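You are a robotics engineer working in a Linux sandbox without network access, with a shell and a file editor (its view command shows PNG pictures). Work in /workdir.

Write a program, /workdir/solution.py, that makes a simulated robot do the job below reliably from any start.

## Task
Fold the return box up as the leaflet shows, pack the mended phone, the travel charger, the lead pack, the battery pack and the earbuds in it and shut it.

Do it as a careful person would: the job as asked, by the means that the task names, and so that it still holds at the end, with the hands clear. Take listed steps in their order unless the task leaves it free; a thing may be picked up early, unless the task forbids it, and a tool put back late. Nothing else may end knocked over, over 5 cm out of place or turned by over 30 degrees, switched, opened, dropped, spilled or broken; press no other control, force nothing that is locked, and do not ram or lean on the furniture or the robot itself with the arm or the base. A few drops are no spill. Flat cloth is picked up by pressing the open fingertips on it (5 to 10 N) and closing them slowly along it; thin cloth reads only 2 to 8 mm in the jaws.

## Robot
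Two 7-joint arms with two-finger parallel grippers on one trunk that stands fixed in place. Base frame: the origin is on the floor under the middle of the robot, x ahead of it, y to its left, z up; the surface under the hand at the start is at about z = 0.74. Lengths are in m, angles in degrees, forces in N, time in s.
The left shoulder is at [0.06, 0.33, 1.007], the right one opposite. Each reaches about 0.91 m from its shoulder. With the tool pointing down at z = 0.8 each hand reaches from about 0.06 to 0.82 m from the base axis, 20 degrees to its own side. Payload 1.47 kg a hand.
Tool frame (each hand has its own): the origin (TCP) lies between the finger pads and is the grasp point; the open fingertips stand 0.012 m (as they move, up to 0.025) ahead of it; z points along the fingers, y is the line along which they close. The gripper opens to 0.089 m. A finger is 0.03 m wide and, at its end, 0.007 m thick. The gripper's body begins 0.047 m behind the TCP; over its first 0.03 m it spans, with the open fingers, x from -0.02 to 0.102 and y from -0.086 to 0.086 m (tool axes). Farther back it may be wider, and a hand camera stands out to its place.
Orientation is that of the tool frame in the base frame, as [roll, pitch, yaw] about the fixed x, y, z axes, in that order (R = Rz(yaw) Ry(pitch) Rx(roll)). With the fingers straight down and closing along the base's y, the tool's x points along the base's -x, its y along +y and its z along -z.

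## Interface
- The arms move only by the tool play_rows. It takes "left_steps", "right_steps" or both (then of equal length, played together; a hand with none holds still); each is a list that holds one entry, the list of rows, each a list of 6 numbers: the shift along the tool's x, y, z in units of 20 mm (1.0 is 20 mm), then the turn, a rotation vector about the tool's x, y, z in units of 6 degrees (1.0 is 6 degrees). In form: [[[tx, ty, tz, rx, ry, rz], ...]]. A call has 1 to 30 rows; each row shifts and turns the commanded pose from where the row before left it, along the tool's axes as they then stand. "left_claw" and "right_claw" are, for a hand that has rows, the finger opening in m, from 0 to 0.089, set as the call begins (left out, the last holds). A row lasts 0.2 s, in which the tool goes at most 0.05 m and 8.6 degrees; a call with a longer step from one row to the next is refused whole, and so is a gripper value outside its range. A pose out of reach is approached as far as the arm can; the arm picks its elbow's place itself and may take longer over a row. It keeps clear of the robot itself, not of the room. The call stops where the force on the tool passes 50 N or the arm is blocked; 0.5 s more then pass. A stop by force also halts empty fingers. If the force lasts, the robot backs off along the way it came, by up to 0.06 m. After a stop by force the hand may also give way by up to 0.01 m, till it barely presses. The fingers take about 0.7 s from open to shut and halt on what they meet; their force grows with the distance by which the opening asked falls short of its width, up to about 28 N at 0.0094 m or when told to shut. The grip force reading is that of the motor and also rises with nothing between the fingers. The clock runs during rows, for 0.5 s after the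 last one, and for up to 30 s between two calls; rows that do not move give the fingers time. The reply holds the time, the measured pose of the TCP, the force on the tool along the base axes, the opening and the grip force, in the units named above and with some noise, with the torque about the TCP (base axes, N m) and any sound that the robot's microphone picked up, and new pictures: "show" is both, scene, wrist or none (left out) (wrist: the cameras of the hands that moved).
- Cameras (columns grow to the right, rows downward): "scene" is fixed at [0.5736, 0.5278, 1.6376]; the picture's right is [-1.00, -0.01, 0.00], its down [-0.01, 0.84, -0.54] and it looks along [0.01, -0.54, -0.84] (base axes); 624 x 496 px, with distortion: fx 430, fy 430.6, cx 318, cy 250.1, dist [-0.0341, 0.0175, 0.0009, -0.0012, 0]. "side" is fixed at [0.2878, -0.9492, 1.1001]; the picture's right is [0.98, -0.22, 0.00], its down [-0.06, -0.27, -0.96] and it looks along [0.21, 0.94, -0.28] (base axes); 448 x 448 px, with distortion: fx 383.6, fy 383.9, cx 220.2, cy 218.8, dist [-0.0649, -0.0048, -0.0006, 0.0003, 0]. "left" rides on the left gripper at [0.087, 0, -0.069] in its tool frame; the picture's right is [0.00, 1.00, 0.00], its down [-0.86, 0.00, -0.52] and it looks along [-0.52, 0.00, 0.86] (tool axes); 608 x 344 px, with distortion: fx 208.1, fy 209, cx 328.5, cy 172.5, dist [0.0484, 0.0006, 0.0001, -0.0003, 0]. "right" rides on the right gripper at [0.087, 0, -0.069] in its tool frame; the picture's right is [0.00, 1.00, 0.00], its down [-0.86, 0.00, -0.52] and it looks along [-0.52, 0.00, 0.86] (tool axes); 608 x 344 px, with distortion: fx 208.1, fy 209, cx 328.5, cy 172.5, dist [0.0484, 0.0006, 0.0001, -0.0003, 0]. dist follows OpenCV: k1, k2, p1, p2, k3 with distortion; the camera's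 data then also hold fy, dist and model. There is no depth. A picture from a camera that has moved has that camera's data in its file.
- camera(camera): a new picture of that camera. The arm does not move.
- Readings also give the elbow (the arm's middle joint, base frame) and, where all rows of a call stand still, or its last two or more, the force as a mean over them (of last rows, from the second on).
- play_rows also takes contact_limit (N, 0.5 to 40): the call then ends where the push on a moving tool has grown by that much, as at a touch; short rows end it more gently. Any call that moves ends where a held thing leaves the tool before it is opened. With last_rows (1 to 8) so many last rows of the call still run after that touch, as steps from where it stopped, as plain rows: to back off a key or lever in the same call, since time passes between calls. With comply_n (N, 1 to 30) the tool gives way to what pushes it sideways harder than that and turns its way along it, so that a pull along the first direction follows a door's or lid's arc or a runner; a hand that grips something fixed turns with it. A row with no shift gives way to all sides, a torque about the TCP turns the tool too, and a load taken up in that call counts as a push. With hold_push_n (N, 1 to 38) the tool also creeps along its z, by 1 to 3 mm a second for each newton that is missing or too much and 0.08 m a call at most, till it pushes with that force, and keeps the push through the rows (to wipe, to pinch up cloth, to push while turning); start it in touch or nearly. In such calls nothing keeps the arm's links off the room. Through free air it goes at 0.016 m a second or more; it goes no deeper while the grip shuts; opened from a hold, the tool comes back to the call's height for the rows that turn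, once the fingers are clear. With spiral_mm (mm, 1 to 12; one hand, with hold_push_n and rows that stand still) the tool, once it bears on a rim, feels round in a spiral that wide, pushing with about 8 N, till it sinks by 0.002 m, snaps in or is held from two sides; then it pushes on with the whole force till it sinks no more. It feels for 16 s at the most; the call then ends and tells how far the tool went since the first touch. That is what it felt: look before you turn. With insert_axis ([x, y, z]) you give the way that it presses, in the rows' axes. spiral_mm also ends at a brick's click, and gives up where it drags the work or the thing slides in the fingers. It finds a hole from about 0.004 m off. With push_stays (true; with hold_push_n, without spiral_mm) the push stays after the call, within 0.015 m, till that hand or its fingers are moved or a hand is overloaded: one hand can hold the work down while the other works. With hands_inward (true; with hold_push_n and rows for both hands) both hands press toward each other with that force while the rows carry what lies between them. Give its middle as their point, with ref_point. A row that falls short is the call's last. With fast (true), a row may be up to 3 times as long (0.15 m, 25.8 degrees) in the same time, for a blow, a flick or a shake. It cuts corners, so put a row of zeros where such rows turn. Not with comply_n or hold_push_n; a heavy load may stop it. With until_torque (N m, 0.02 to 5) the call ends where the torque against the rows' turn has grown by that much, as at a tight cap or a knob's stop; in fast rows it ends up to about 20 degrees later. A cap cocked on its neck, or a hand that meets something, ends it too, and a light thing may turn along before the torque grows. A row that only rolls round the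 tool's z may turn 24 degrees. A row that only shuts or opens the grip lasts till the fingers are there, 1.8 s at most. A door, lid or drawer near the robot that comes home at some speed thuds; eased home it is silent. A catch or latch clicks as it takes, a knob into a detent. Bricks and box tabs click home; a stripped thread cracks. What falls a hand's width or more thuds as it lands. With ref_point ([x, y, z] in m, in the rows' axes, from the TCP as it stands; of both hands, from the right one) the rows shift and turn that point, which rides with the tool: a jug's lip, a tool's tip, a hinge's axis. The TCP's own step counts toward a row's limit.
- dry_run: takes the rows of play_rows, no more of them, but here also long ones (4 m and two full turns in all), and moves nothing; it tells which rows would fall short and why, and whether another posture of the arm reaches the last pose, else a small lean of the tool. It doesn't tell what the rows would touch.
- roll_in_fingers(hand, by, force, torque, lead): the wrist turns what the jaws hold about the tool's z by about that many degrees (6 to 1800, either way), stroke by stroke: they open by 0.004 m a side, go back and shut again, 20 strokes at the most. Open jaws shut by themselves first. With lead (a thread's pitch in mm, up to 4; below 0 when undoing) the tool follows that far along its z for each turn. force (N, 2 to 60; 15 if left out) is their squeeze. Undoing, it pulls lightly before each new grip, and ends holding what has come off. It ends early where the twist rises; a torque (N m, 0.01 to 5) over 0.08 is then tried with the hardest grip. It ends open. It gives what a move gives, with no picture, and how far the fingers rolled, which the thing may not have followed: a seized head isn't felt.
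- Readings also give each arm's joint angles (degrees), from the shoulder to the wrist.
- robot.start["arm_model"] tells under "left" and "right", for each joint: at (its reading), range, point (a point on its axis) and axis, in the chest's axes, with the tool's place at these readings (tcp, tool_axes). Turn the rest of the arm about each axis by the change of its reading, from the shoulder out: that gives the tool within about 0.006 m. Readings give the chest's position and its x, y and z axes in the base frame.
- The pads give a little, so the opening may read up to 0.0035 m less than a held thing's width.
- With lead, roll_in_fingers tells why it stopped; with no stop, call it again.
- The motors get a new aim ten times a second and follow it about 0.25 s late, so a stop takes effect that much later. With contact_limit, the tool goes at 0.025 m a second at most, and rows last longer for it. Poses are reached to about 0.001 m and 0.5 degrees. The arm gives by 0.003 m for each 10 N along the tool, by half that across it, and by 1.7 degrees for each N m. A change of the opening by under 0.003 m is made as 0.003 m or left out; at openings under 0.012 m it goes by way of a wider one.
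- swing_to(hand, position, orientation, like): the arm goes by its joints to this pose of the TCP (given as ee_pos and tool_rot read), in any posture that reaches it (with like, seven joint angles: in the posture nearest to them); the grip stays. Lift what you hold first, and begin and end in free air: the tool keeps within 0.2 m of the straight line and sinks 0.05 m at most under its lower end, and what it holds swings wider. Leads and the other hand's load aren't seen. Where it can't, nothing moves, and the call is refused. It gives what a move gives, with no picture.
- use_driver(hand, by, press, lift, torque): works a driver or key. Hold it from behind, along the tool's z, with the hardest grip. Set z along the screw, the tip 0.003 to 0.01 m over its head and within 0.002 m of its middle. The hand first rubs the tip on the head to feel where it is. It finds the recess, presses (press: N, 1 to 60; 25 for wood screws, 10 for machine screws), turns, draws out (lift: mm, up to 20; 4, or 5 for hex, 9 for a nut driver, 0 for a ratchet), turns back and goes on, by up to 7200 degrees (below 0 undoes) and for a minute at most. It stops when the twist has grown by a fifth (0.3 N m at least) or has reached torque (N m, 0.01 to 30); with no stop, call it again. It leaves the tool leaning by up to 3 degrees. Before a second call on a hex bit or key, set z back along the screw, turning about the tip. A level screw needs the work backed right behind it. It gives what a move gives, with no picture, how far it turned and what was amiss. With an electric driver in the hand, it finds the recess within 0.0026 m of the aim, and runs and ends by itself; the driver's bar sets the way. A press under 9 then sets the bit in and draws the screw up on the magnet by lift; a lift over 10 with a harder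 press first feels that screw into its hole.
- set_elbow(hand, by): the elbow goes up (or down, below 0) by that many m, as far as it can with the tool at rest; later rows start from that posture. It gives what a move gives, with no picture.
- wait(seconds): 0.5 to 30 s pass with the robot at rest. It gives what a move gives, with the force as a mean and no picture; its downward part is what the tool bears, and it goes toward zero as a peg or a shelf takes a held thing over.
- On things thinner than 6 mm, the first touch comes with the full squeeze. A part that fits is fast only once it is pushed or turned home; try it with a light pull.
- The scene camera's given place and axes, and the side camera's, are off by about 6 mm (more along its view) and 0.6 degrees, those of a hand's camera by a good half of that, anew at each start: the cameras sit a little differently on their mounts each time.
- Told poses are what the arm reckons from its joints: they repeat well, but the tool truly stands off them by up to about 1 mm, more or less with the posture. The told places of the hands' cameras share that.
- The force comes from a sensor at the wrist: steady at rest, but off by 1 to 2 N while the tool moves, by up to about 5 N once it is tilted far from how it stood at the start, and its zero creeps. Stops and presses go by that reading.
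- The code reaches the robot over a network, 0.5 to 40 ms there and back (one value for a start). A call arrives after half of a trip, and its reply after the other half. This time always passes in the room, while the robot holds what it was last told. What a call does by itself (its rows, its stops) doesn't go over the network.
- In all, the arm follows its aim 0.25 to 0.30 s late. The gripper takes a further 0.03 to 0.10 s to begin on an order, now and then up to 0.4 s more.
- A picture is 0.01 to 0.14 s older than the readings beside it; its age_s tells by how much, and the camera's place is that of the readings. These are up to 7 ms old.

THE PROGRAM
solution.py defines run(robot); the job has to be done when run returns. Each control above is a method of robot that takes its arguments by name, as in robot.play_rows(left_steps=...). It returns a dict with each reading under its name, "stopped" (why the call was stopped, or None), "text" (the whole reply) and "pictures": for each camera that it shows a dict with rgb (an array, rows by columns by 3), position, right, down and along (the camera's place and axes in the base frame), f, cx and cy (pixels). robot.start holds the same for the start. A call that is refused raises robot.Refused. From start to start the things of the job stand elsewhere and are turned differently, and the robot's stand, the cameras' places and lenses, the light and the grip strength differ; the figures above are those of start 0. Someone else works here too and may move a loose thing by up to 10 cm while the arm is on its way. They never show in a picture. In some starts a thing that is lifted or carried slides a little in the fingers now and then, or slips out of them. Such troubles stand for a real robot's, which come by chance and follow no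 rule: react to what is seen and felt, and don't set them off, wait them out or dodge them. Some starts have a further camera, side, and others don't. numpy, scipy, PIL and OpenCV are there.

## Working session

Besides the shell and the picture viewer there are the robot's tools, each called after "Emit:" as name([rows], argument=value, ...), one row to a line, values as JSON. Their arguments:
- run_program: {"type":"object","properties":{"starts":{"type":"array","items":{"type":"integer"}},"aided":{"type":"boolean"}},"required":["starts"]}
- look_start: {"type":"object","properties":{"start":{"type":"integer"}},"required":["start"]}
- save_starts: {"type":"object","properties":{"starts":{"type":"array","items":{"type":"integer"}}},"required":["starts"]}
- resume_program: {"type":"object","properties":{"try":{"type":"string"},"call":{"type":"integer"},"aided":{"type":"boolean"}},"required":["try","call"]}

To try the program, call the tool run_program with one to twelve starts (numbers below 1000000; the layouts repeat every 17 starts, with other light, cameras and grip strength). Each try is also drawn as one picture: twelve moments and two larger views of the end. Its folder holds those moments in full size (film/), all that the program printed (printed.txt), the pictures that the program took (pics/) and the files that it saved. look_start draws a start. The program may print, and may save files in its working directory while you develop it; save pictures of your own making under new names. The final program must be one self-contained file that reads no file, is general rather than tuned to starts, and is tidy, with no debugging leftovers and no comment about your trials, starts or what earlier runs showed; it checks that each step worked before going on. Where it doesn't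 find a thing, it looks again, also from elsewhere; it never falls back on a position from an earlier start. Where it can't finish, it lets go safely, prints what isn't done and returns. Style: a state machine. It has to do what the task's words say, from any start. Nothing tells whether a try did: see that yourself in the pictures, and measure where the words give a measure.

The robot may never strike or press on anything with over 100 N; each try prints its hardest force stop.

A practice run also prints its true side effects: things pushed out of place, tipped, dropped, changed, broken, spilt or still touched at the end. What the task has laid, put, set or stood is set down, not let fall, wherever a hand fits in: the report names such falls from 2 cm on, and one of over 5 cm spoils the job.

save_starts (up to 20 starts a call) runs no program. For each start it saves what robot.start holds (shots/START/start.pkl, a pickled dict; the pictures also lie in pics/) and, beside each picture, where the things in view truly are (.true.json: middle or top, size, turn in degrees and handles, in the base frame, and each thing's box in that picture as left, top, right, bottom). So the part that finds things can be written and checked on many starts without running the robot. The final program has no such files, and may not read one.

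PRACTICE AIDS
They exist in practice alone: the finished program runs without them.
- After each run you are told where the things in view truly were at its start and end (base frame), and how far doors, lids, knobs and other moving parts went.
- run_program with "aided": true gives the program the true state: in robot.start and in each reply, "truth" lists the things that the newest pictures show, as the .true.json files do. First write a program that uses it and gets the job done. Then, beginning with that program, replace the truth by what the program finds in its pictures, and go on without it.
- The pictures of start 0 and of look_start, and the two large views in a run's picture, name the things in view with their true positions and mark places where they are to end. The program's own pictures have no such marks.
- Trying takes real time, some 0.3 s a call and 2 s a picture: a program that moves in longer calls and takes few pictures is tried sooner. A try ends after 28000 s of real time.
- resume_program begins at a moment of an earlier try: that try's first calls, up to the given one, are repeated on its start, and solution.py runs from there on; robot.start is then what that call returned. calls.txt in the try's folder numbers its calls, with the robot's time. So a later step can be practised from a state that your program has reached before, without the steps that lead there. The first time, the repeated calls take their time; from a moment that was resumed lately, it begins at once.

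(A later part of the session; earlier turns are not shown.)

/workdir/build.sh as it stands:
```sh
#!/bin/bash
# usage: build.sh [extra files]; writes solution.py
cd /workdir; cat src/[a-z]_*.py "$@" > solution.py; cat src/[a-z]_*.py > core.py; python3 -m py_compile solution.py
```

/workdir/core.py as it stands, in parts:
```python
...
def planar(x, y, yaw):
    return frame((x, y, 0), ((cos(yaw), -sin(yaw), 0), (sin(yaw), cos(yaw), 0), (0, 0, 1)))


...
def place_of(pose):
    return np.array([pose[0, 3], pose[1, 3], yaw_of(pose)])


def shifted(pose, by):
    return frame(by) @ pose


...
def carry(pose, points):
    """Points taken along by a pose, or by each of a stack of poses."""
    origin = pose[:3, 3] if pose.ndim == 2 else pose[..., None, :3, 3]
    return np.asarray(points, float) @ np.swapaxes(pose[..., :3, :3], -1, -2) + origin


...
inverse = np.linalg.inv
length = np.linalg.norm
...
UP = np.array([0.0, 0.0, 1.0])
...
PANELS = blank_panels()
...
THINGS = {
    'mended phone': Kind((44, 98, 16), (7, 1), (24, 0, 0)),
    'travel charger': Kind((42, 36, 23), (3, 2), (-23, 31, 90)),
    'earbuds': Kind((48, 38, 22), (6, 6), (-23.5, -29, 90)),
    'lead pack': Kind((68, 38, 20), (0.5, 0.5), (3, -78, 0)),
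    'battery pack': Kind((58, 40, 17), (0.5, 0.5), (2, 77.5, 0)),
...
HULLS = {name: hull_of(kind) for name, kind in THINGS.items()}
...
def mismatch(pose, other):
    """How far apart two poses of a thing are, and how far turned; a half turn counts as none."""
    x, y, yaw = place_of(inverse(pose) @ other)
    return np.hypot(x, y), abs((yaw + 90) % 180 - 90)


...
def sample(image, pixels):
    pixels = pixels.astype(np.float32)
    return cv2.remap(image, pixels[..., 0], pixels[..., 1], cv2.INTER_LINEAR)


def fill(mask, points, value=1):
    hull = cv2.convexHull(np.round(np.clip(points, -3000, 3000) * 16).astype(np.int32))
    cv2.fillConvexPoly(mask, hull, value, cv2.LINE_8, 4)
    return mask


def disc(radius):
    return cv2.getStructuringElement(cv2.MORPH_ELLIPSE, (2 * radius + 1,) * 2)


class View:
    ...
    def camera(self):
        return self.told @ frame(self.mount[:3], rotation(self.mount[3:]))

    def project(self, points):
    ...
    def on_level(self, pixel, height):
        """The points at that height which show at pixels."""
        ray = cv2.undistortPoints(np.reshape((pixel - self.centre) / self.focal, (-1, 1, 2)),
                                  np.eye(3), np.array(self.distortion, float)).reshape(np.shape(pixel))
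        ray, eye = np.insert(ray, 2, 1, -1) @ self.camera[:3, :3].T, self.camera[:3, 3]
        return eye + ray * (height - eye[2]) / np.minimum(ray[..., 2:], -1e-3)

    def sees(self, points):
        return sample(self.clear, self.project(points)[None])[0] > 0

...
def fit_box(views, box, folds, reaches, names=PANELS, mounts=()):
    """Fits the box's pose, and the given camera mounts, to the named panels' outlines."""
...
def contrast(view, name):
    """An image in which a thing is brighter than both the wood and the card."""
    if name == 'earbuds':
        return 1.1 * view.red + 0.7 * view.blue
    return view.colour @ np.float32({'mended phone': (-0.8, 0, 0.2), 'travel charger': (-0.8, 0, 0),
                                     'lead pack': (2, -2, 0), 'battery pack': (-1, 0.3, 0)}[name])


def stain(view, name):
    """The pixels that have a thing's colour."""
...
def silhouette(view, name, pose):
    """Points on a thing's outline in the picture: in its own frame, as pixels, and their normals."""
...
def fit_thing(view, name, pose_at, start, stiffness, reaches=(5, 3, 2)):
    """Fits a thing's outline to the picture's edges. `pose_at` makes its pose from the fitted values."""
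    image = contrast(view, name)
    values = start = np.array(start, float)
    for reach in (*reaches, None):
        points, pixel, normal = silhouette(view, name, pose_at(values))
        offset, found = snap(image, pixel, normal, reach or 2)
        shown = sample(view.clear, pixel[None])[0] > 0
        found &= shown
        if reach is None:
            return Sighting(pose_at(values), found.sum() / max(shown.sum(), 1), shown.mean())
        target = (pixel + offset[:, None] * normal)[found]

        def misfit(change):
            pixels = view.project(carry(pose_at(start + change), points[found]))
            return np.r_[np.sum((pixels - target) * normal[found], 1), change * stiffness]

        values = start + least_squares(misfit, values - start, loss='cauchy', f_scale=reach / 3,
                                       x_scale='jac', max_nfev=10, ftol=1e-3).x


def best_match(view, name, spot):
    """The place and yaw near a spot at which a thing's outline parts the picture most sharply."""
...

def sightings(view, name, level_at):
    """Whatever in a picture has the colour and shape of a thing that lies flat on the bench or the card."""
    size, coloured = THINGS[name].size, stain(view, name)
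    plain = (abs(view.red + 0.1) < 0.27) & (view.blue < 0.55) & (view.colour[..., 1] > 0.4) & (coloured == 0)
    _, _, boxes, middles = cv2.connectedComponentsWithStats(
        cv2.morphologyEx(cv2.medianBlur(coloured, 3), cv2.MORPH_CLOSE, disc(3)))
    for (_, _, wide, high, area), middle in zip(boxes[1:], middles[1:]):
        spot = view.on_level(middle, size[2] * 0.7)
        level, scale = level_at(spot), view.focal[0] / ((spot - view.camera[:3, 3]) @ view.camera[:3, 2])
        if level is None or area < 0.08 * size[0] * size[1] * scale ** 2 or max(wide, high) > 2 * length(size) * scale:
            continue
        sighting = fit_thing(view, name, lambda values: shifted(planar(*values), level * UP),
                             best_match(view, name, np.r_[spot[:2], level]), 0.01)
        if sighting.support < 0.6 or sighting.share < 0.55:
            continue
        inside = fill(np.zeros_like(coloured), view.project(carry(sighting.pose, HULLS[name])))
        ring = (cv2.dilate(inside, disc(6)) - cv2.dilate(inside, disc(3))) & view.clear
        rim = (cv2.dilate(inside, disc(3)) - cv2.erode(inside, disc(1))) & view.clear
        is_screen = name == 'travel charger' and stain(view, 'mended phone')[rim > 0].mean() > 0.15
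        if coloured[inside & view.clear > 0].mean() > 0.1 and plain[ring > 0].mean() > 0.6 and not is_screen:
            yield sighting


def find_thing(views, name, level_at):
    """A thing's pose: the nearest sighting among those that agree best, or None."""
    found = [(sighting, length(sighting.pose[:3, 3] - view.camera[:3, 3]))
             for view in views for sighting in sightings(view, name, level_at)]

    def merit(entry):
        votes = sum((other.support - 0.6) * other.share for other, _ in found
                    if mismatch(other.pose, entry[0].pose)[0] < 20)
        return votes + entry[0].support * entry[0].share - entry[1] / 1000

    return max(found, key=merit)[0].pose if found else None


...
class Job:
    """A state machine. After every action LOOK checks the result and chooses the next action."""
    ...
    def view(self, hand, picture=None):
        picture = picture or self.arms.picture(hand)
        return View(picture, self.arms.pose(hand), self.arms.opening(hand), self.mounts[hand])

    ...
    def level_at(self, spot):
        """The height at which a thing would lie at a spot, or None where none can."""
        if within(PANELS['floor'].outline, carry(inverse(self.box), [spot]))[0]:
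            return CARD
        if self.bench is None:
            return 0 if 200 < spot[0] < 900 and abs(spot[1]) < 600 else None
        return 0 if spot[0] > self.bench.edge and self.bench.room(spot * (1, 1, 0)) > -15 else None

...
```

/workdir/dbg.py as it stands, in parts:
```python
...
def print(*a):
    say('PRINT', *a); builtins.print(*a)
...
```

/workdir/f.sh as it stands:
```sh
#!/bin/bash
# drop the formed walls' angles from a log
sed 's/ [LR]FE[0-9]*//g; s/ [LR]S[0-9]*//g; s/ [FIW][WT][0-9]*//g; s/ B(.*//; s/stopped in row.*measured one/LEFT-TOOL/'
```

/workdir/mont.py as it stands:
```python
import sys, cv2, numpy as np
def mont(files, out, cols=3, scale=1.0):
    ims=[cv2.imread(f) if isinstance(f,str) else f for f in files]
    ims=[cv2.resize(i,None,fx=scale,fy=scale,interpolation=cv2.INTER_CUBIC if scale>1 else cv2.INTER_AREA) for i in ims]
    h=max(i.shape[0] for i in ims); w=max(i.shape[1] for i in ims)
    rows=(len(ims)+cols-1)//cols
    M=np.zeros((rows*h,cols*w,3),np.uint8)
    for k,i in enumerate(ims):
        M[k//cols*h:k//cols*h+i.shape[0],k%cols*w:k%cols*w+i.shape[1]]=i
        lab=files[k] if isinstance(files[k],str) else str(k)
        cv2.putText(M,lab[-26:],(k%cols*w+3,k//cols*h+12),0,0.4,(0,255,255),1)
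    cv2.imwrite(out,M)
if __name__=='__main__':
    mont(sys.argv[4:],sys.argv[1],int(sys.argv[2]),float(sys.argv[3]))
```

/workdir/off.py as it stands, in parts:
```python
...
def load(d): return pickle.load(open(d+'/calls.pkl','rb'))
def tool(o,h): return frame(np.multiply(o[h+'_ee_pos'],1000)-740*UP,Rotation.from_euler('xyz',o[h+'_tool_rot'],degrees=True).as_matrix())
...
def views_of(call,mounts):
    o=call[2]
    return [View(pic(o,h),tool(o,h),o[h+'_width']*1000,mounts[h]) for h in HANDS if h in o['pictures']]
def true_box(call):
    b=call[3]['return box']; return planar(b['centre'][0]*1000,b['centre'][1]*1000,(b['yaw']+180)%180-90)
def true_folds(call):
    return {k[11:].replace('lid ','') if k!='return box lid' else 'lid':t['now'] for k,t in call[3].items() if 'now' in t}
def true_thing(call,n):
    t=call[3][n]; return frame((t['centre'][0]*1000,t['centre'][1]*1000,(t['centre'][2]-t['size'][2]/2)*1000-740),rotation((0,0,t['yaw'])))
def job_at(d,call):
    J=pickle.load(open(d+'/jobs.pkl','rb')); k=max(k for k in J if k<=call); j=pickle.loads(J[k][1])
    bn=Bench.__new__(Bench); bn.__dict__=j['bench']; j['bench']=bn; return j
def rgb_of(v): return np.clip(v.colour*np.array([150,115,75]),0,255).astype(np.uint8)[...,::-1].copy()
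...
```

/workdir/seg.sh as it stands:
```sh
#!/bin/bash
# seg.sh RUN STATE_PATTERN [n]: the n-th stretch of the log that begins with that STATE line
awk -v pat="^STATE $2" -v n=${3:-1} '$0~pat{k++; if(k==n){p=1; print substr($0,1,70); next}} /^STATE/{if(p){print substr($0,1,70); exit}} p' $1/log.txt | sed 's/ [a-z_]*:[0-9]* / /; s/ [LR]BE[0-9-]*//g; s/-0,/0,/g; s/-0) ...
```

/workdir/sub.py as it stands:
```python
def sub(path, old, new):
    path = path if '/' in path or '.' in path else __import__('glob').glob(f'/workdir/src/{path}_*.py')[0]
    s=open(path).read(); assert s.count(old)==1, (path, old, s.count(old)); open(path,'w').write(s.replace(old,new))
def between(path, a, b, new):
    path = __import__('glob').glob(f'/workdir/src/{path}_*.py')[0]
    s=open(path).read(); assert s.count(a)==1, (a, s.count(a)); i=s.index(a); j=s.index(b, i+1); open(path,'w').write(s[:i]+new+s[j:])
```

```bash
cd /workdir && python3 - <<'EOF'
from sub import *
sub('d', '''    image = contrast(view, name)
    values = start = np.array(start, float)
''', '''    values = start = np.array(start, float)
    _, pixel, normal = silhouette(view, name, pose_at(start))
    light = np.median(sample(view.colour[..., 0], (pixel + 6 * normal)[None]))
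    image = contrast(view, name) * (1.3 if name == 'earbuds' else 1.2 / np.clip(light, 0.3, 1))
''')
between('d', 'def sightings(view, name, level_at):', 'def find_thing(', '''def coloured_spots(view, name):
    """The points on the bench at which a picture shows a patch of a thing's colour and size."""
    size = THINGS[name].size
    _, _, boxes, middles = cv2.connectedComponentsWithStats(
        cv2.morphologyEx(cv2.medianBlur(stain(view, name), 3), cv2.MORPH_CLOSE, disc(3)))
    for (_, _, wide, high, area), middle in zip(boxes[1:], middles[1:]):
        spot = view.on_level(middle, size[2] * 0.7)
        scale = view.focal[0] / ((spot - view.camera[:3, 3]) @ view.camera[:3, 2])
        if area > 0.08 * size[0] * size[1] * scale ** 2 and max(wide, high) < 2 * length(size) * scale:
            yield spot


def sightings(view, name, level_at, hints):
    """Whatever in a picture has the colour and shape of a thing that lies flat on the bench or the card."""
    coloured = stain(view, name)
    plain = (abs(view.red + 0.1) < 0.27) & (view.blue < 0.55) & (view.colour[..., 1] > 0.25) & (coloured == 0)
    for spot in (*coloured_spots(view, name), *(spot for spot in hints if view.sees(spot[None])[0])):
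        level = level_at(spot)
        if level is None:
            continue
        sighting = fit_thing(view, name, lambda values: shifted(planar(*values), level * UP),
                             best_match(view, name, np.r_[spot[:2], level]), 0.01)
        if sighting.support < 0.6 or sighting.share < 0.55:
            continue
        inside = fill(np.zeros_like(coloured), view.project(carry(sighting.pose, HULLS[name])))
        ring = (cv2.dilate(inside, disc(6)) - cv2.dilate(inside, disc(3))) & view.clear
        rim = (cv2.dilate(inside, disc(3)) - cv2.erode(inside, disc(1))) & view.clear
        is_screen = name == 'travel charger' and stain(view, 'mended phone')[rim > 0].mean() > 0.15
        if coloured[inside & view.clear > 0].mean() > 0.1 and plain[ring > 0].mean() > 0.6 and not is_screen:
            yield sighting


''')
sub('d', '''def find_thing(views, name, level_at):
    """A thing's pose: the nearest sighting among those that agree best, or None."""
''', '''def find_thing(views, name, level_at, known=None):
    """A thing's pose: the nearest sighting among those that agree best, or None. `known` is where it last lay."""
    hints = [] if known is None else [known[:3, 3]]
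''')
sub('d', 'sightings(view, name, level_at)]', 'sightings(view, name, level_at, hints)]')
EOF
./build.sh dbg.py
cat > t13.py <<'EOF'
from off import *
import sys
from collections import defaultdict
R=defaultdict(lambda: Counter()); bad=[]
t0=time.time()
for d in sys.argv[1:]:
    C=load(d); J=pickle.load(open(d+'/jobs.pkl','rb')); first=min(J)
    for i,c in enumerate(C):
        if c[0]!='camera' or i<first-12: continue
        j=job_at(d,max(i,first)); v=views_of(c,j['mounts'])[0]
        hover=v.tool[2,3]<110 and C[i+1][0]!='camera' and C[i-1][0]!='camera'
        if not hover and (i//2)%3: continue
        jb=Job.__new__(Job); jb.box=true_box(c); jb.bench=j['bench']
        for n in THINGS:
            if n not in c[3]: continue
            T=true_thing(c,n)
            if T[2,3]>5: continue
            px=silhouette(v,n,T)[1]; vis=(sample(v.clear,px[None])[0]>0).mean()>0.9 and (T[:3,3]-v.camera[:3,3])@v.camera[:3,2]>20
            under=length(T[:2,3]-v.tool[:2,3])<25 and hover
            if hover and not under: continue
            S=list(sightings(v,n,jb.level_at,[T[:3,3]+(2,-2,0)]))
            e=[mismatch(s.pose,T) for s in S]
            key=n,('hover' if under else 'inbox' if T[2,3]>1.5 else 'far')
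            if vis:
                R[key]['n']+=1; R[key]['hit']+=any(a<5 and b<8 for a,b in e)
                if under and not any(a<5 and b<8 for a,b in e): bad.append(('miss',d,i,n))
            for s,(a,b) in zip(S,e):
                if a>12 or b>15: R[key]['false']+=1; bad.append(('false',d[-12:],i,n,round(a),round(b),round(s.support,2),place_of(s.pose)))
for k in sorted(R): print(k,dict(R[k]))
for b in bad: print(*b)
print(time.time()-t0)
EOF
python3 t13.py runs/052_start102 runs/052_start103 > /tmp/a.txt & python3 t13.py runs/052_start104 runs/052_start105 > /tmp/b.txt; wait; cat /tmp/a.txt /tmp/b.txt | cut -c1-120
```

```text
('battery pack', 'far') {'n': 15, 'hit': 15}
('battery pack', 'hover') {'n': 2, 'hit': 2}
('battery pack', 'inbox') {'n': 3, 'hit': 2, 'false': 4}
('earbuds', 'far') {'n': 14, 'hit': 14}
('earbuds', 'hover') {'n': 5, 'hit': 5}
('earbuds', 'inbox') {'n': 11, 'hit': 1}
('lead pack', 'far') {'false': 2, 'n': 6, 'hit': 6}
('lead pack', 'hover') {'n': 2, 'hit': 2}
('lead pack', 'inbox') {'n': 5, 'hit': 4}
('mended phone', 'far') {'n': 15, 'hit': 15}
('mended phone', 'hover') {'n': 2, 'hit': 2}
('mended phone', 'inbox') {'n': 20, 'hit': 14}
('travel charger', 'far') {'n': 21, 'hit': 18, 'false': 16}
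('travel charger', 'hover') {'n': 3, 'hit': 3}
('travel charger', 'inbox') {'n': 16, 'hit': 0, 'false': 4}
false 052_start102 49 travel charger 187 79 0.89 [377.1 352.8  28.5]
false 052_start102 97 travel charger 191 77 0.94 [374.6 356.1  26.9]
false 052_start102 145 travel charger 191 77 0.94 [374.5 356.3  27. ]
false 052_start102 169 lead pack 21 67 0.82 [ 395.  -210.6   58.5]
false 052_start102 169 lead pack 18 58 0.86 [ 392.1 -209.4   49.8]
false 052_start102 186 travel charger 191 77 0.95 [374.7 356.1  27.1]
false 052_start102 187 travel charger 188 81 0.95 [375.2 350.5  31.2]
false 052_start102 204 travel charger 188 81 0.95 [375.5 350.3  30.9]
false 052_start102 216 travel charger 191 77 0.94 [374.6 356.3  27. ]
false 052_start102 217 travel charger 187 81 0.95 [375.4 350.   31.2]
false 052_start102 217 travel charger 2 88 0.64 [544.5 267.6  37.8]
false 052_start102 234 travel charger 168 61 0.62 [462.4 118.8  11.1]
false 052_start102 235 travel charger 3 88 0.61 [544.7 268.3  37.7]
false 052_start102 265 travel charger 87 0 0.83 [482.7  57.1  97.9]
false 052_start102 276 travel charger 88 1 0.83 [484.   57.   96.8]
false 052_start102 294 travel charger 89 1 0.83 [483.6  56.8  97.1]
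false 052_start102 349 travel charger 92 86 0.62 [488.4  56.6  11.6]
false 052_start102 349 battery pack 10 89 0.64 [446.6 159.   96.3]
false 052_start102 349 battery pack 10 89 0.64 [446.6 158.9  96.3]
false 052_start102 409 battery pack 9 89 0.67 [453.4 159.8  96.8]
false 052_start102 409 battery pack 9 89 0.7 [453.3 159.8  96.5]
false 052_start103 24 travel charger 261 83 0.78 [387.  102.8  68. ]
false 052_start103 24 travel charger 261 83 0.78 [387.  102.9  67.9]
false 052_start103 96 travel charger 261 82 0.86 [387.1 104.5  67.4]
false 052_start103 144 travel charger 261 82 0.88 [387.4 104.8  67. ]
false 052_start103 162 travel charger 187 82 0.86 [387.6 104.3  67.5]
21.719764232635498
('battery pack', 'far') {'n': 15, 'hit': 15}
('battery pack', 'hover') {'n': 12, 'hit': 12}
('battery pack', 'inbox') {'false': 2}
('earbuds', 'far') {'n': 12, 'hit': 12}
('earbuds', 'hover') {'n': 6, 'hit': 6}
('earbuds', 'inbox') {'n': 10, 'hit': 5}
('lead pack', 'far') {'n': 7, 'hit': 7}
('lead pack', 'hover') {'n': 2, 'hit': 2}
('lead pack', 'inbox') {'n': 4, 'hit': 4, 'false': 1}
('mended phone', 'far') {'n': 12, 'hit': 12}
('mended phone', 'hover') {'n': 8, 'hit': 8}
('mended phone', 'inbox') {'n': 13, 'hit': 6}
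('travel charger', 'far') {'n': 21, 'hit': 21, 'false': 13}
('travel charger', 'hover') {'n': 2, 'hit': 2}
('travel charger', 'inbox') {'n': 11, 'hit': 0}
false 052_start104 48 travel charger 102 50 0.61 [598.2 231.3 157.1]
false 052_start104 66 travel charger 102 50 0.78 [598.3 231.2 157. ]
false 052_start104 156 travel charger 94 28 0.69 [594.9 212.9  79.3]
false 052_start104 157 travel charger 2 55 0.73 [500.4 196.6 162.1]
false 052_start104 174 travel charger 102 50 0.84 [598.5 231.  157.5]
false 052_start104 175 travel charger 92 40 0.88 [592.4 214.3  67.1]
false 052_start104 253 travel charger 130 52 0.65 [539.5 323.  158.8]
false 052_start104 457 lead pack 301 74 0.66 [ 349.8 -357.1   87.1]
false 052_start104 475 battery pack 9 90 0.6 [431.8  75.4 102.7]
false 052_start104 475 battery pack 9 90 0.6 [431.8  75.5 102.6]
false 052_start105 13 travel charger 126 22 0.94 [511.6 200.4  61.1]
false 052_start105 13 travel charger 157 22 0.89 [467. 225.  61.]
false 052_start105 66 travel charger 143 23 0.97 [475.1 290.7  61.9]
false 052_start105 67 travel charger 139 67 0.84 [479.3 284.7 152.3]
false 052_start105 162 travel charger 143 23 0.95 [475.1 291.1  61.8]
false 052_start105 163 travel charger 138 67 0.84 [479.4 284.6 152.4]
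20.84833788871765
```

```bash
cd /workdir && W=400 ./seg.sh runs/052_start105 PACK 3 | ./f.sh | cut -c1-130 | sed -n 2,16p; W=400 ./seg.sh runs/052_start105 PACK 6 | ./f.sh | cut -c1-130 | sed -n 8,14p; python3 - <<'EOF'
from off import *
C=load('runs/052_start105')
for i in (275,345):
    B=true_box(C[i])
    for n in THINGS: print(i,n,place_of(inverse(B)@true_thing(C[i],n)), true_thing(C[i],n)[2,3])
EOF
./seg.sh runs/052_start104 'FOLD flap' 1 | ./f.sh | cut -c1-100
```

```text
  plan earbuds 7 right 48 [-2.7 -0.  -0. ] [433.9   2.7 106.4]
#264 445s L(48,120,189.8) F(1,1,0) R(50,-120,190.2) F(0,1,-1) | RLW95 LLW91 LF56
#265 446s L(27,266,220.2) F(1,1,0) | BW37 RLW95 LF56
#266 449s R(48,-378,65.6) F(0,0,0) w64.4 | RLW95 LLW91
#268 450s R(48,-376,37.2) F(0,1,0) w64.4 | RLW95 LLW91
#269 452s R(49,-376,8.6) F(0,0,0) w64.4 | RLW95 LLW91
#270 454s R(48,-377,5.5) F(0,1,0) w48.1 | RLW95 LLW91
  inhand earbuds slide (tool axes) [-0.1 -0.4  0.5] tilt 0 w 48.1
#272 457s R(-23,-28,62.8) F(0,0,-1) w48.1 | BW37
  inhand earbuds slide (tool axes) [-0.3 -0.6  0.8] tilt 0 w 48.1
#274 458s R(-22,-29,34.3) F(0,0,0) w48.1 | BW37
#275 459s R(-22,-28,18.1) F(1,1,0) w48.1 stopped in row 1 (right hand): the force on the tool changed by as much as was asked; the
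#276 462s R(47,-376,61.8) F(0,1,-1) w48.1 | RLW95 LLW91
#277 463s R(47,-377,31.3) F(0,1,-1) w48.1 | RLW95 LLW91
#278 465s R(47,-376,5.7) F(0,0,0) w48.1 stopped in row 1 (right hand): the force on the tool changed by as much as was asked; the 
#342 548s R(47,-375,5.0) F(0,0,0) w48.1 | RLW95 LLW91
  inhand earbuds slide (tool axes) [ 0.9 -1.1 -0. ] tilt 0 w 48.1
#344 551s R(-22,-29,63.0) F(0,1,-1) w48.1 | BW37
  inhand earbuds slide (tool axes) [ 0.3 -0.3 -0. ] tilt 0 w 48.1
#346 552s R(-22,-29,33.8) F(0,0,-1) w48.1 | BW37
#347 554s R(-22,-29,7.9) F(1,1,0) w48.1 stopped in row 1 (right hand): the force on the tool changed by as much as was asked; the 
#348 556s R(-22,-29,8.6) F(0,1,0) w52.7 | BW37
275 mended phone [24.7 -0.8  0. ] 3.0
275 travel charger [-20.2  27.6 -89. ] 2.5
275 earbuds [-19.3 -30.9 -90. ] 13.0
275 lead pack [ -77.9 -326.2  -68. ] 0.0
275 battery pack [  82.  -283.6   76. ] -0.5
345 mended phone [24.7 -0.8  0. ] 3.0
345 travel charger [-20.2  27.6 -90. ] 2.5
345 earbuds [-19.3 -30.9 -90. ] 58.0
345 lead pack [ -77.9 -326.2  -68. ] 0.0
345 battery pack [  82.  -283.6   76. ] -0.5
STATE FOLD flap call 207 369s [442.1   0.3  20.6]   [[-4, -18, 37, 139
#208 373s L(273,11,30.1) F(0,0,0) R(125,0,4.6) F(1,0,2) | LLW95 RLW95
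#209 375s R(128,1,3.1) F(-5,-1,30) | LLW95 RLW95
  track flap err [-0.1  2.2 -0.1] {} 
#212 377s L(273,10,4.1) F(0,0,0) | LLW95 RLW95
#213 378s L(273,10,4.1) F(0,0,0) | LLW95 RLW95
#214 380s L(273,11,0.2) F(0,0,0) | LLW95 RLW95
#215 381s L(273,11,-0.3) F(0,0,0) | LLW95 RLW95
#216 382s L(259,11,2.2) F(1,0,2) | LLW95 RLW95
#217 384s L(253,11,2.2) F(1,1,1) | LLW95 RLW95
#218 385s L(247,10,2.0) F(1,0,2) | LLW95 RLW95
#219 386s L(241,10,2.1) F(1,0,1) | LLW95 RLW95
#220 388s L(232,11,21.7) F(0,0,0) | LLW95 RLW95
#221 389s L(272,11,2.8) F(0,0,0) | LLW95 RLW95
#222 392s L(233,11,30.3) F(0,0,0) | LLW95 RLW95
#223 393s L(272,11,30.7) F(0,0,0) | LLW95 RLW95
#224 395s L(272,10,3.7) F(0,0,0) | LLW95 RLW95
#225 396s L(272,10,3.8) F(0,0,0) | LLW95 RLW95
#226 397s L(272,11,0.0) F(0,0,0) | LLW95 RLW95
#227 398s L(273,10,-0.5) F(0,0,0) | LLW95 RLW95
#228 400s L(258,11,2.1) F(1,0,2) | LLW95 RLW95
#229 401s L(251,11,2.3) F(1,1,2) | LLW95 RLW95
#230 402s L(244,11,2.3) F(2,0,2) | LLW95 RLW95
#231 404s L(237,10,2.2) F(1,0,1) | LLW95 RLW95
#232 405s L(227,10,22.0) F(0,0,0) | LLW95 RLW95
#233 407s L(273,11,2.4) F(0,0,0) | LLW95 RLW95
#234 410s L(232,10,29.8) F(0,0,0) | LLW95 RLW95
#235 411s L(272,11,30.5) F(0,0,0) | LLW95 RLW95
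#236 413s L(273,11,3.4) F(0,0,0) | LLW95 RLW95
#237 414s L(273,11,3.9) F(0,0,0) | LLW95 RLW95
#238 415s L(272,11,0.1) F(0,0,0) | LLW95 RLW95
#239 416s L(272,11,0.2) F(0,0,0) | LLW95 RLW95
#240 418s L(256,10,2.2) F(1,0,2) | LLW95 RLW95
#241 419s L(249,10,2.1) F(2,0,2) | LLW95 RLW95
#242 420s L(241,11,2.3) F(1,0,1) | LLW95 RLW95
#243 421s L(234,10,2.2) F(1,0,2) | LLW95 RLW95
#244 423s L(223,10,21.9) F(0,0,0) | LLW95 RLW95
#245 425s L(273,11,2.7) F(0,0,0) | LLW95 RLW95
#246 427s L(233,11,29.5) F(0,0,0) | LLW95 RLW95
#247 429s L(273,10,30.6) F(0,0,0) | LLW95 RLW95
PRINT FOLD (flap): the flap does not come up
#248 430s L(272,11,169.1) F(0,0,-1) | LLW95 RLW95
#249 432s R(122,-2,147.3) F(1,0,0) | LLW95 RLW95
#250 433s L(273,10,169.2) F(0,0,0) R(122,-2,147.8) F(1,0,1) | LLW95 RLW95
#251 437s L(51,121,189.7) F(0,0,-1) R(50,-119,190.3) F(1,0,0) | LLW95 RLW95
  locate flap err [ 0.1 -0.1  0.3] {} 
  things {'mend': '2,0', 'trav': '2,0', 'lead': '3,0', 'batt': '1,1', 'earb': '2,1'}
STATE FOLD flap call 253 437s [443.2   0.9  20.3]   [[-6, -18, 38, 140
```

```bash
cd /workdir && ls runs | head -8 | tr '\n' ' '; ls runs/002*/pics runs/003*/pics | head -40 | tr '\n' ' '; ls pics | head; ./seg.sh runs/052_start105 PACK 4 | grep -A1 -B1 'force on' | head -3 | cut -c1-80;  ./seg.sh runs/052_start105 PACK 5 | grep 'force on' | head -1 | cut -c1-80
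```

```text
002_start3 003_start3 004_start15 004_start3 005_start15 005_start3 005_start4 006_start3 runs/002_start3/pics: 000_left.json 000_left.png 000_right.json 000_right.png 000_scene.json 000_scene.png 000_side.json 000_side.png 002_scene.json 002_scene.png 003_left.json 003_left.png 004_left.json 004_left.png 006_left.json 006_left.png 007_left.json 007_left.png 010_right.json 010_right.png 011_right.json 011_right.png 012_right.json 012_right.png 015_right.json 015_right.png 016_right.json 016_right.png 017_right.json 017_right.png 021_side.json 021_side.png 024_side.json 024_side.png  runs/003_start3/pics: 000_left.json 000_left.png 000_right.json #298 489s R(-23,-29,34.0) F(1,1,-1) w48.1 | LFE90 FW89 WT86 IW93 BW37 RFE90 RS89
#299 490s R(-23,-29,18.1) F(0,0,0) w48.1 stopped in row 1 (right hand): the forc
#300 493s R(47,-376,62.0) F(1,1,-1) w48.1 | LFE90 LS89 RS89 RLW95 LLW91 B(445,39
#323 521s R(-24,-29,17.6) F(0,1,-1) w48.1 stopped in row 1 (right hand): the for
```

```bash
cd /workdir && python3 - <<'EOF'
from off import *
d='runs/052_start105'
C=load(d); j=job_at(d,273)
print(C[273][3]['travel charger'], C[273][3]['earbuds'])
print(C[275][2]['text'])
ims=[rgb_of(views_of(C[i],j['mounts'])[0]) for i in (273,255,286,287)]
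mont(ims,'v/a.png',2,1.0)
EOF
```

```text
{'name': 'travel charger', 'centre': [0.417, 0.059, 0.754], 'size': [0.042, 0.036, 0.023], 'yaw': -73.0, 'tilt': 0, 'foot_top_z': [0.743, 0.766]} {'name': 'earbuds', 'centre': [0.434, 0.004, 0.808], 'size': [0.048, 0.038, 0.022], 'yaw': -74.0, 'tilt': 0, 'foot_top_z': [0.797, 0.819]}
clock: 459.4
left_ee_pos: [0.3997, 0.2998, 0.985]
left_tool_rot: [-179.9, 0.0, 0.0]
left_force: [0.2, 0.7, -0.5]
left_wrist_torque: [-0.09, 0.04, -0.02]
left_width: 0.0
left_grasp_force: 20.2
left_joint angles: [51.3, -34.2, -38.6, 137.8, -21.9, 71.5, 25.1]
left_elbow: [0.004, 0.453, 1.2722]
right_ee_pos: [0.4353, 0.0037, 0.7811]
right_tool_rot: [-180.0, 0.0, 16.3]
right_force: [0.7, 0.8, 0.5]
right_wrist_torque: [-0.03, 0.04, -0.03]
right_width: 0.0481
right_grasp_force: 24.7
right_joint angles: [26.5, 23.3, 15.4, 120.9, -10.1, 37.0, 32.5]
right_elbow: [0.199, -0.245, 1.256]
right joints allow a turn about the tool's z of: [190.0, -240.0]
chest position: [-0.0001, 0.0001, 1.007]
chest axes: [[1.0, 0.0, 0.0], [0.0, 1.0, 0.0], [0.0, 0.0, 1.0]]
stopped in row 1 (right hand): the force on the tool changed by as much as was asked; the commanded pose now lies on the row's line, as far along as the tool got
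```

View /workdir/v/a.png

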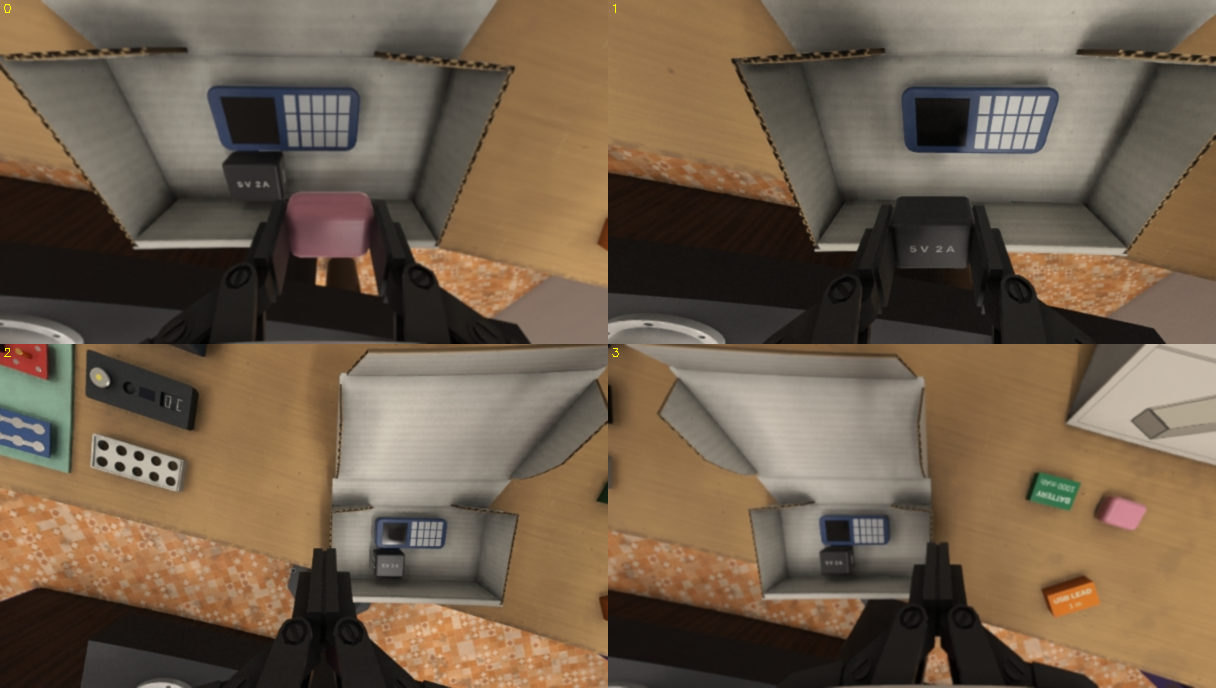

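```bash
cd /workdir && python3 - <<'EOF'
from off import *
ims=[]
for d,calls in (('runs/052_start105',(273,286,287,250)),('runs/052_start102',(239,225,254,216)),('runs/052_start104',(313,395,17,19))):
    C=load(d); j=job_at(d,273)
    for i in calls:
        while C[i][0]!='camera': i+=1
        v=views_of(C[i],j['mounts'])[0]; T=true_thing(C[i],'travel charger')
        p=v.project(T[:3,3]+(0,0,11)); s=v.focal[0]/((T[:3,3]-v.camera[:3,3])@v.camera[:3,2])
        im=np.clip(np.clip(v.colour*np.array([150,115,75])/255,0,1)**0.6*255,0,255).astype(np.uint8)[...,::-1].copy()
        ims.append(cv2.resize(cv2.getRectSubPix(im,(int(100*abs(s)),)*2,tuple(map(float,p))),(280,280),interpolation=cv2.INTER_CUBIC))
mont(ims,'v/a.png',4,1.0)
EOF
```

```text
(no output)
```

View /workdir/v/a.png

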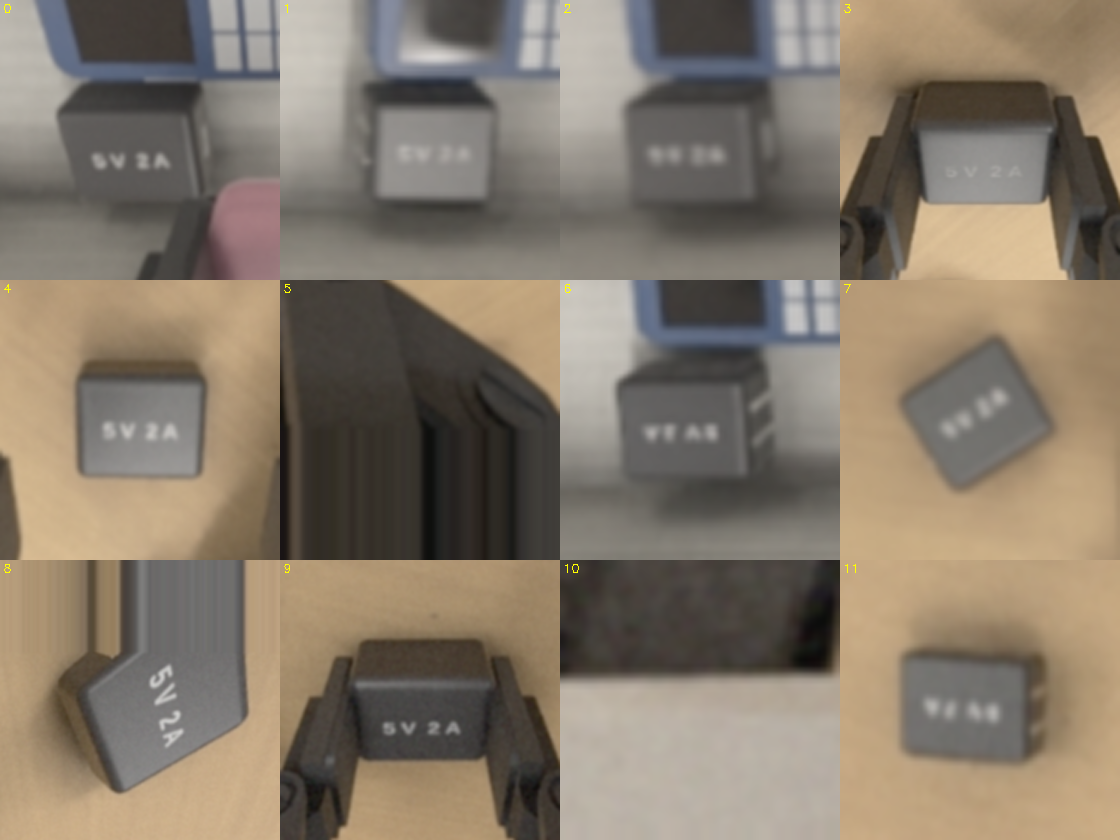

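```bash
cd /workdir && grep -l "left the fingers" runs/*/log.txt; grep -il "fall" runs/*/*.txt | head; grep -B7 -A3 "load left the fingers" runs/041_start105/log.txt | ./f.sh | sed 's/ [a-z_]*:[0-9]* / /' | cut -c1-150; grep -h -i "fall" runs/041_start105/*.txt | cut -c1-300 | head -3; ls runs/041_start105
```

```text
runs/041_start105/log.txt
runs/046_start105/log.txt
#23 27s R(-72,-312,220.5) F(0,0,1) | 
#24 30s L(-16,209,65.0) F(0,0,-0) w59.9 | 
#26 31s L(-15,209,29.4) F(0,0,0) w59.9 | 
#27 32s L(-15,209,7.0) F(0,-0,-0) w59.9 | 
#28 34s L(-15,209,4.6) F(0,-0,-0) w43.9 | 
  inhand mended phone slide (tool axes) [-1.1 -0.3 -0.3] tilt 0 w 43.9
#30 36s L(-6,274,58.6) F(-0,0,-0) w26.8 LEFT-TOOL | 
PRINT PARK (left side): the load left the fingers
#31 37s R(-72,-312,220.4) F(-0,0,0) | 
#32 38s L(-7,274,169.6) F(0,0,-1) | 
#33 39s L(-6,274,169.9) F(0,-0,-0) R(-72,-312,220.4) F(-0,0,0) | 
calls.pkl
calls.txt
film
film.png
jobs.pkl
log.txt
pics
printed.txt
solution.py
```

```bash
cd /workdir && cat > t14.py <<'EOF'
from off import *
import re,sys
RIGID=[n for n in PANELS if not any(k in n for k in ('wing','flap','lid','back wall','back ear'))]
for d in sys.argv[1:]:
    C=load(d); J=pickle.load(open(d+'/jobs.pkl','rb'))
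    ks=[k for k in sorted(J) if J[k][0] in('PACK','RAISE_LID')][:4]
    for k in ks:
        j=job_at(d,k); V=views_of(C[k-1],j['mounts'])+views_of(C[k],j['mounts']); tb=true_box(C[k]); tf={**j['folds'],**true_folds(C[k])}
        e=lambda b: place_of(inverse(tb)@b)
        print(d[-3:],k,J[k][0][:4],'job',e(j['box']),'rigid',e(fit_box(V,j['box'],j['folds'],(4,2),RIGID)),'true folds',e(fit_box(V,j['box'],tf,(4,2))), 'rigid+true',e(fit_box(V,j['box'],tf,(4,2),RIGID)))
    print({k:(round(v),round(tf[k])) for k,v in j['folds'].items() if abs(v-tf[k])>2})
EOF
python3 t14.py runs/052_start10?
```

```text
102 204 RAIS job [0.8 0.5 0.4] rigid [0.7 1.9 0.4] true folds [0.8 0.3 0.4] rigid+true [0.8 0.3 0.4]
102 217 PACK job [0.8 0.6 0.3] rigid [0.8 1.1 0.5] true folds [0.9 0.6 0.5] rigid+true [0.9 0.7 0.4]
102 235 PACK job [0.9 1.3 0.3] rigid [0.9 1.4 0.5] true folds [1.  0.7 0.5] rigid+true [1.  0.8 0.4]
102 254 PACK job [ 0.7 -0.   0. ] rigid [ 0.6 -0.4 -0.2] true folds [ 0.8  0.4 -0.2] rigid+true [ 0.7  0.4 -0.2]
{'left front ear': (93, 90), 'right front ear': (87, 90), 'left wing': (100, 95), 'right wing': (100, 95), 'back wall': (37, 24)}
103 245 RAIS job [-1.6  0.1 -0.3] rigid [-1.9  0.4 -0.1] true folds [ 1.  -0.8  0.1] rigid+true [ 0.9 -0.9 -0.1]
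103 258 PACK job [-1.   0.3 -0.8] rigid [-1.2  0.6 -0.4] true folds [ 1.3 -0.8 -0.6] rigid+true [ 1.5 -0.6 -0.4]
103 277 PACK job [-0.9  0.3 -0.8] rigid [-1.1  0.4 -0.5] true folds [ 1.4 -1.2 -0.6] rigid+true [ 1.5 -1.2 -0.8]
103 296 PACK job [-0.9 -1.7 -0.2] rigid [-1.4 -1.9 -0.7] true folds [ 1.2 -0.9 -0.6] rigid+true [ 1.3 -0.8 -0.6]
{'left back ear': (81, 85), 'right back ear': (81, 85), 'front wall': (92, 89), 'wall top': (86, 91), 'inner wall': (94, 89), 'left wing': (100, 90), 'right wing': (100, 97), 'flap': (53, 56)}
104 296 RAIS job [-0.7  0.2  0.5] rigid [-1.4 -3.1  0.2] true folds [-1.   0.9  0.2] rigid+true [-1.2  1.   0.2]
104 309 PACK job [ 0.1 -1.5  0.8] rigid [-0.2 -2.   0.2] true folds [-0.5  1.4  0.1] rigid+true [-0.1  1.5  0.3]
104 320 PACK job [ 0.  -1.4  0.9] rigid [-0.3 -1.8  0.3] true folds [-0.4  1.6  0.1] rigid+true [-0.2  1.8  0.3]
104 331 PACK job [ 0.  -1.4  0.8] rigid [-0.1 -1.8  0.3] true folds [-0.5  1.5  0.1] rigid+true [-0.2  1.6  0.2]
{'left side': (85, 89), 'left back ear': (81, 85), 'right side': (85, 89), 'right back ear': (81, 85), 'right front ear': (87, 90), 'wall top': (86, 90), 'inner wall': (94, 89), 'left wing': (100, 90), 'right wing': (100, 95), 'flap': (62, 56)}
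105 214 RAIS job [ 2.4 -2.3  0.2] rigid [ 0.1 -3.3  0.1] true folds [ 0.6 -1.6  0.1] rigid+true [ 0.2 -1.6  0. ]
105 227 PACK job [ 0.4 -2.6  0.1] rigid [ 0.3 -2.7 -0. ] true folds [ 0.3 -1.8 -0. ] rigid+true [ 0.4 -1.5 -0. ]
105 245 PACK job [ 2.2 -2.8  0.6] rigid [ 0.4 -2.9 -0. ] true folds [ 0.3 -1.9 -0. ] rigid+true [ 0.5 -1.7 -0. ]
105 263 PACK job [ 2.7 -2.7  0.4] rigid [ 0.5 -3.  -0. ] true folds [ 0.3 -1.8 -0. ] rigid+true [ 0.6 -1.8 -0. ]
{'left back ear': (81, 84), 'right side': (85, 89), 'right back ear': (81, 84), 'right front ear': (87, 90), 'left wing': (100, 91), 'right wing': (100, 95), 'flap': (60, 56)}
```

```bash
cd /workdir && python3 mont.py v/a.png 3 0.6 runs/002_start3/pics/01[0-7]_right.png
```

```text
(no output)
```

View /workdir/v/a.png

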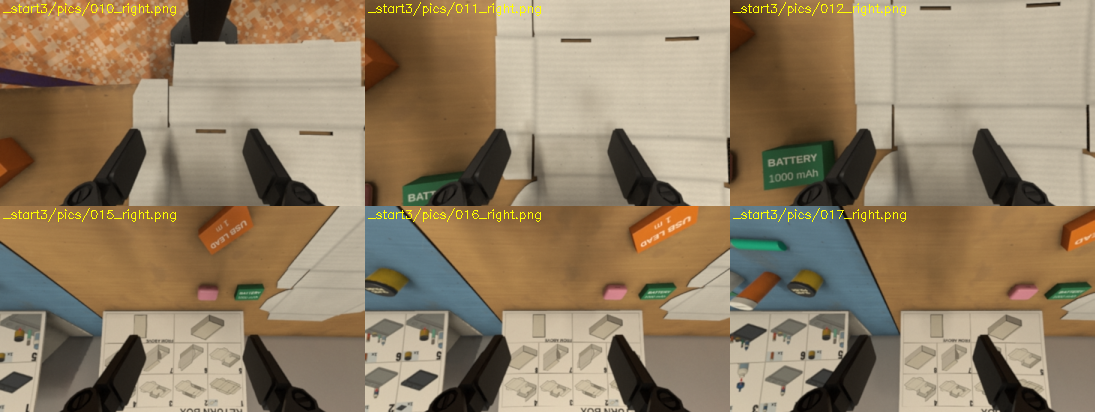

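```bash
cd /workdir && python3 - <<'EOF'
import cv2,glob,numpy as np
from mont import mont
print(glob.glob('runs/003_start3/pics/*right.png')[:12])
a=cv2.imread('start0/pics/000_scene.png')
src=np.float32([[0,0]])
im=cv2.imread('runs/002_start3/pics/015_right.png')[::-1,::-1]
b=cv2.resize(im[0:180,190:450],None,fx=3.5,fy=3.5,interpolation=cv2.INTER_CUBIC)
c=cv2.resize(np.ascontiguousarray(np.rot90(a[80:290,110:250],-1)),None,fx=4.3,fy=4.5,interpolation=cv2.INTER_CUBIC)
mont([b,c],'v/a.png',1)
EOF
```

```text
['runs/003_start3/pics/001_right.png', 'runs/003_start3/pics/023_right.png', 'runs/003_start3/pics/000_right.png', 'runs/003_start3/pics/026_right.png']
```

View /workdir/v/a.png

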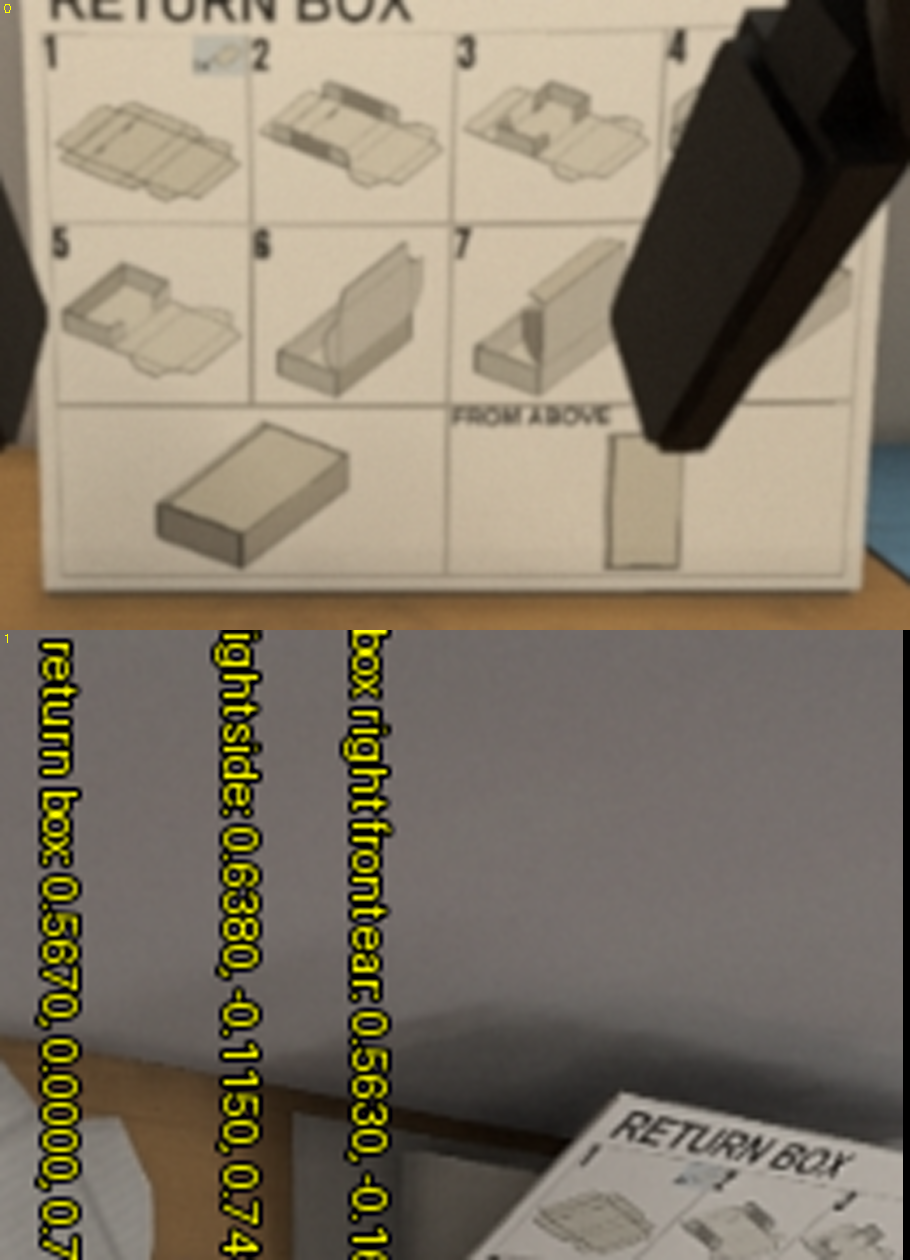

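```bash
cd /workdir && python3 - <<'EOF'
from off import *
from collections import defaultdict
for d in sorted(glob.glob('runs/052_start10?')):
    C=load(d); J=pickle.load(open(d+'/jobs.pkl','rb'))
    last=None
    for k in sorted(J):
        j=job_at(d,k); name=j['steps'][0] if j['steps'] else 'end'
        if name!=last and name in('right side','front wall','left wing','flap','raising the lid','packing','end'):
            f=true_folds(C[k]); print(d[-3:],name[:10].ljust(10),' '.join(''.join(w[0] for w in n.split()).upper()+str(round(v)) for n,v in sorted(f.items()) if abs(v)>1))
        last=name
EOF
```

```text
102 right side LBE80 LFE86 LS83
102 front wall LBE80 LFE86 LS88 RBE80 RFE85 RS84
102 left wing  FW89 IW88 LBE80 LFE90 LS90 RBE80 RFE90 RS90 WT91
102 flap       FW89 IW88 LBE80 LFE90 LS90 LW95 RBE79 RFE90 RS90 RW95 WT91
102 raising th F52 FW89 IW88 LBE80 LFE90 LS90 LW95 RBE79 RFE90 RS90 RW95 WT91
102 packing    BW37 F52 FW89 IW94 LBE84 LFE90 LS89 LW90 RBE84 RFE90 RS89 RW95 WT85
103 right side LBE82 LFE85 LS84
103 front wall LBE82 LFE85 LS84 RBE82 RFE86 RS84
103 left wing  FW89 IW88 LBE81 LFE90 LS90 RBE82 RFE90 RS90 WT91
103 flap       FW89 IW88 LBE81 LFE90 LS90 LW95 RBE82 RFE90 RS90 RW97 WT91
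103 raising th F56 FW89 IW88 LBE81 LFE90 LS90 LW95 RBE82 RFE90 RS90 RW97 WT91
103 packing    BW38 F56 FW89 IW89 LBE85 LFE90 LS89 LW90 L-1 RBE85 RFE90 RS89 RW97 WT91
103 end        BW87 F87 FW89 IW89 LBE89 LFE90 LS89 LW90 L93 RBE89 RFE90 RS89 RW96 WT90
104 right side LBE83 LFE85 LS82
104 front wall LBE82 LFE85 LS82 RBE82 RFE85 RS82
104 left wing  FW89 IW89 LBE82 LFE90 LS90 RBE82 RFE90 RS90 WT90
104 flap       FW89 IW89 LBE82 LFE90 LS90 LW95 RBE82 RFE90 RS90 RW95 WT90
104 raising th F56 FW89 IW89 LBE82 LFE90 LS90 LW95 RBE82 RFE90 RS90 RW95 WT90
104 packing    BW37 F56 FW89 IW89 LBE85 LFE90 LS89 LW90 L-2 RBE85 RFE90 RS89 RW95 WT90
104 end        BW87 F87 FW89 IW89 LBE89 LFE90 LS89 LW90 L93 RBE89 RFE90 RS89 RW95 WT90
105 right side LBE80 LFE86 LS83
105 front wall LBE80 LFE86 LS83 RBE81 RFE85 RS82
105 left wing  FW89 IW89 LBE80 LFE90 LS90 RBE81 RFE90 RS90 WT90
105 flap       FW89 IW89 LBE80 LFE90 LS90 LW95 RBE81 RFE90 RS90 RW95 WT90
105 raising th F56 FW89 IW89 LBE80 LFE90 LS90 LW95 RBE81 RFE90 RS90 RW95 WT90
105 packing    BW37 F56 FW89 IW93 LBE84 LFE90 LS89 LW91 RBE84 RFE90 RS89 RW95 WT86
```

```bash
cd /workdir && ./seg.sh runs/052_start103 'FOLD flap' 1 | ./f.sh | sed 's/ [LR]LW[0-9]*//g' | cut -c1-70 | sed -n 4,26p | paste - - | column -t -s$'\t'; ./seg.sh runs/052_start104 'FOLD flap' 2 | ./f.sh | sed 's/ [LR]LW[0-9]*//g' | cut -c1-70 | sed -n 5,28p | paste - - | column -t -s$'\t'
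```

```text
bash: column: command not found
bash: column: command not found
```

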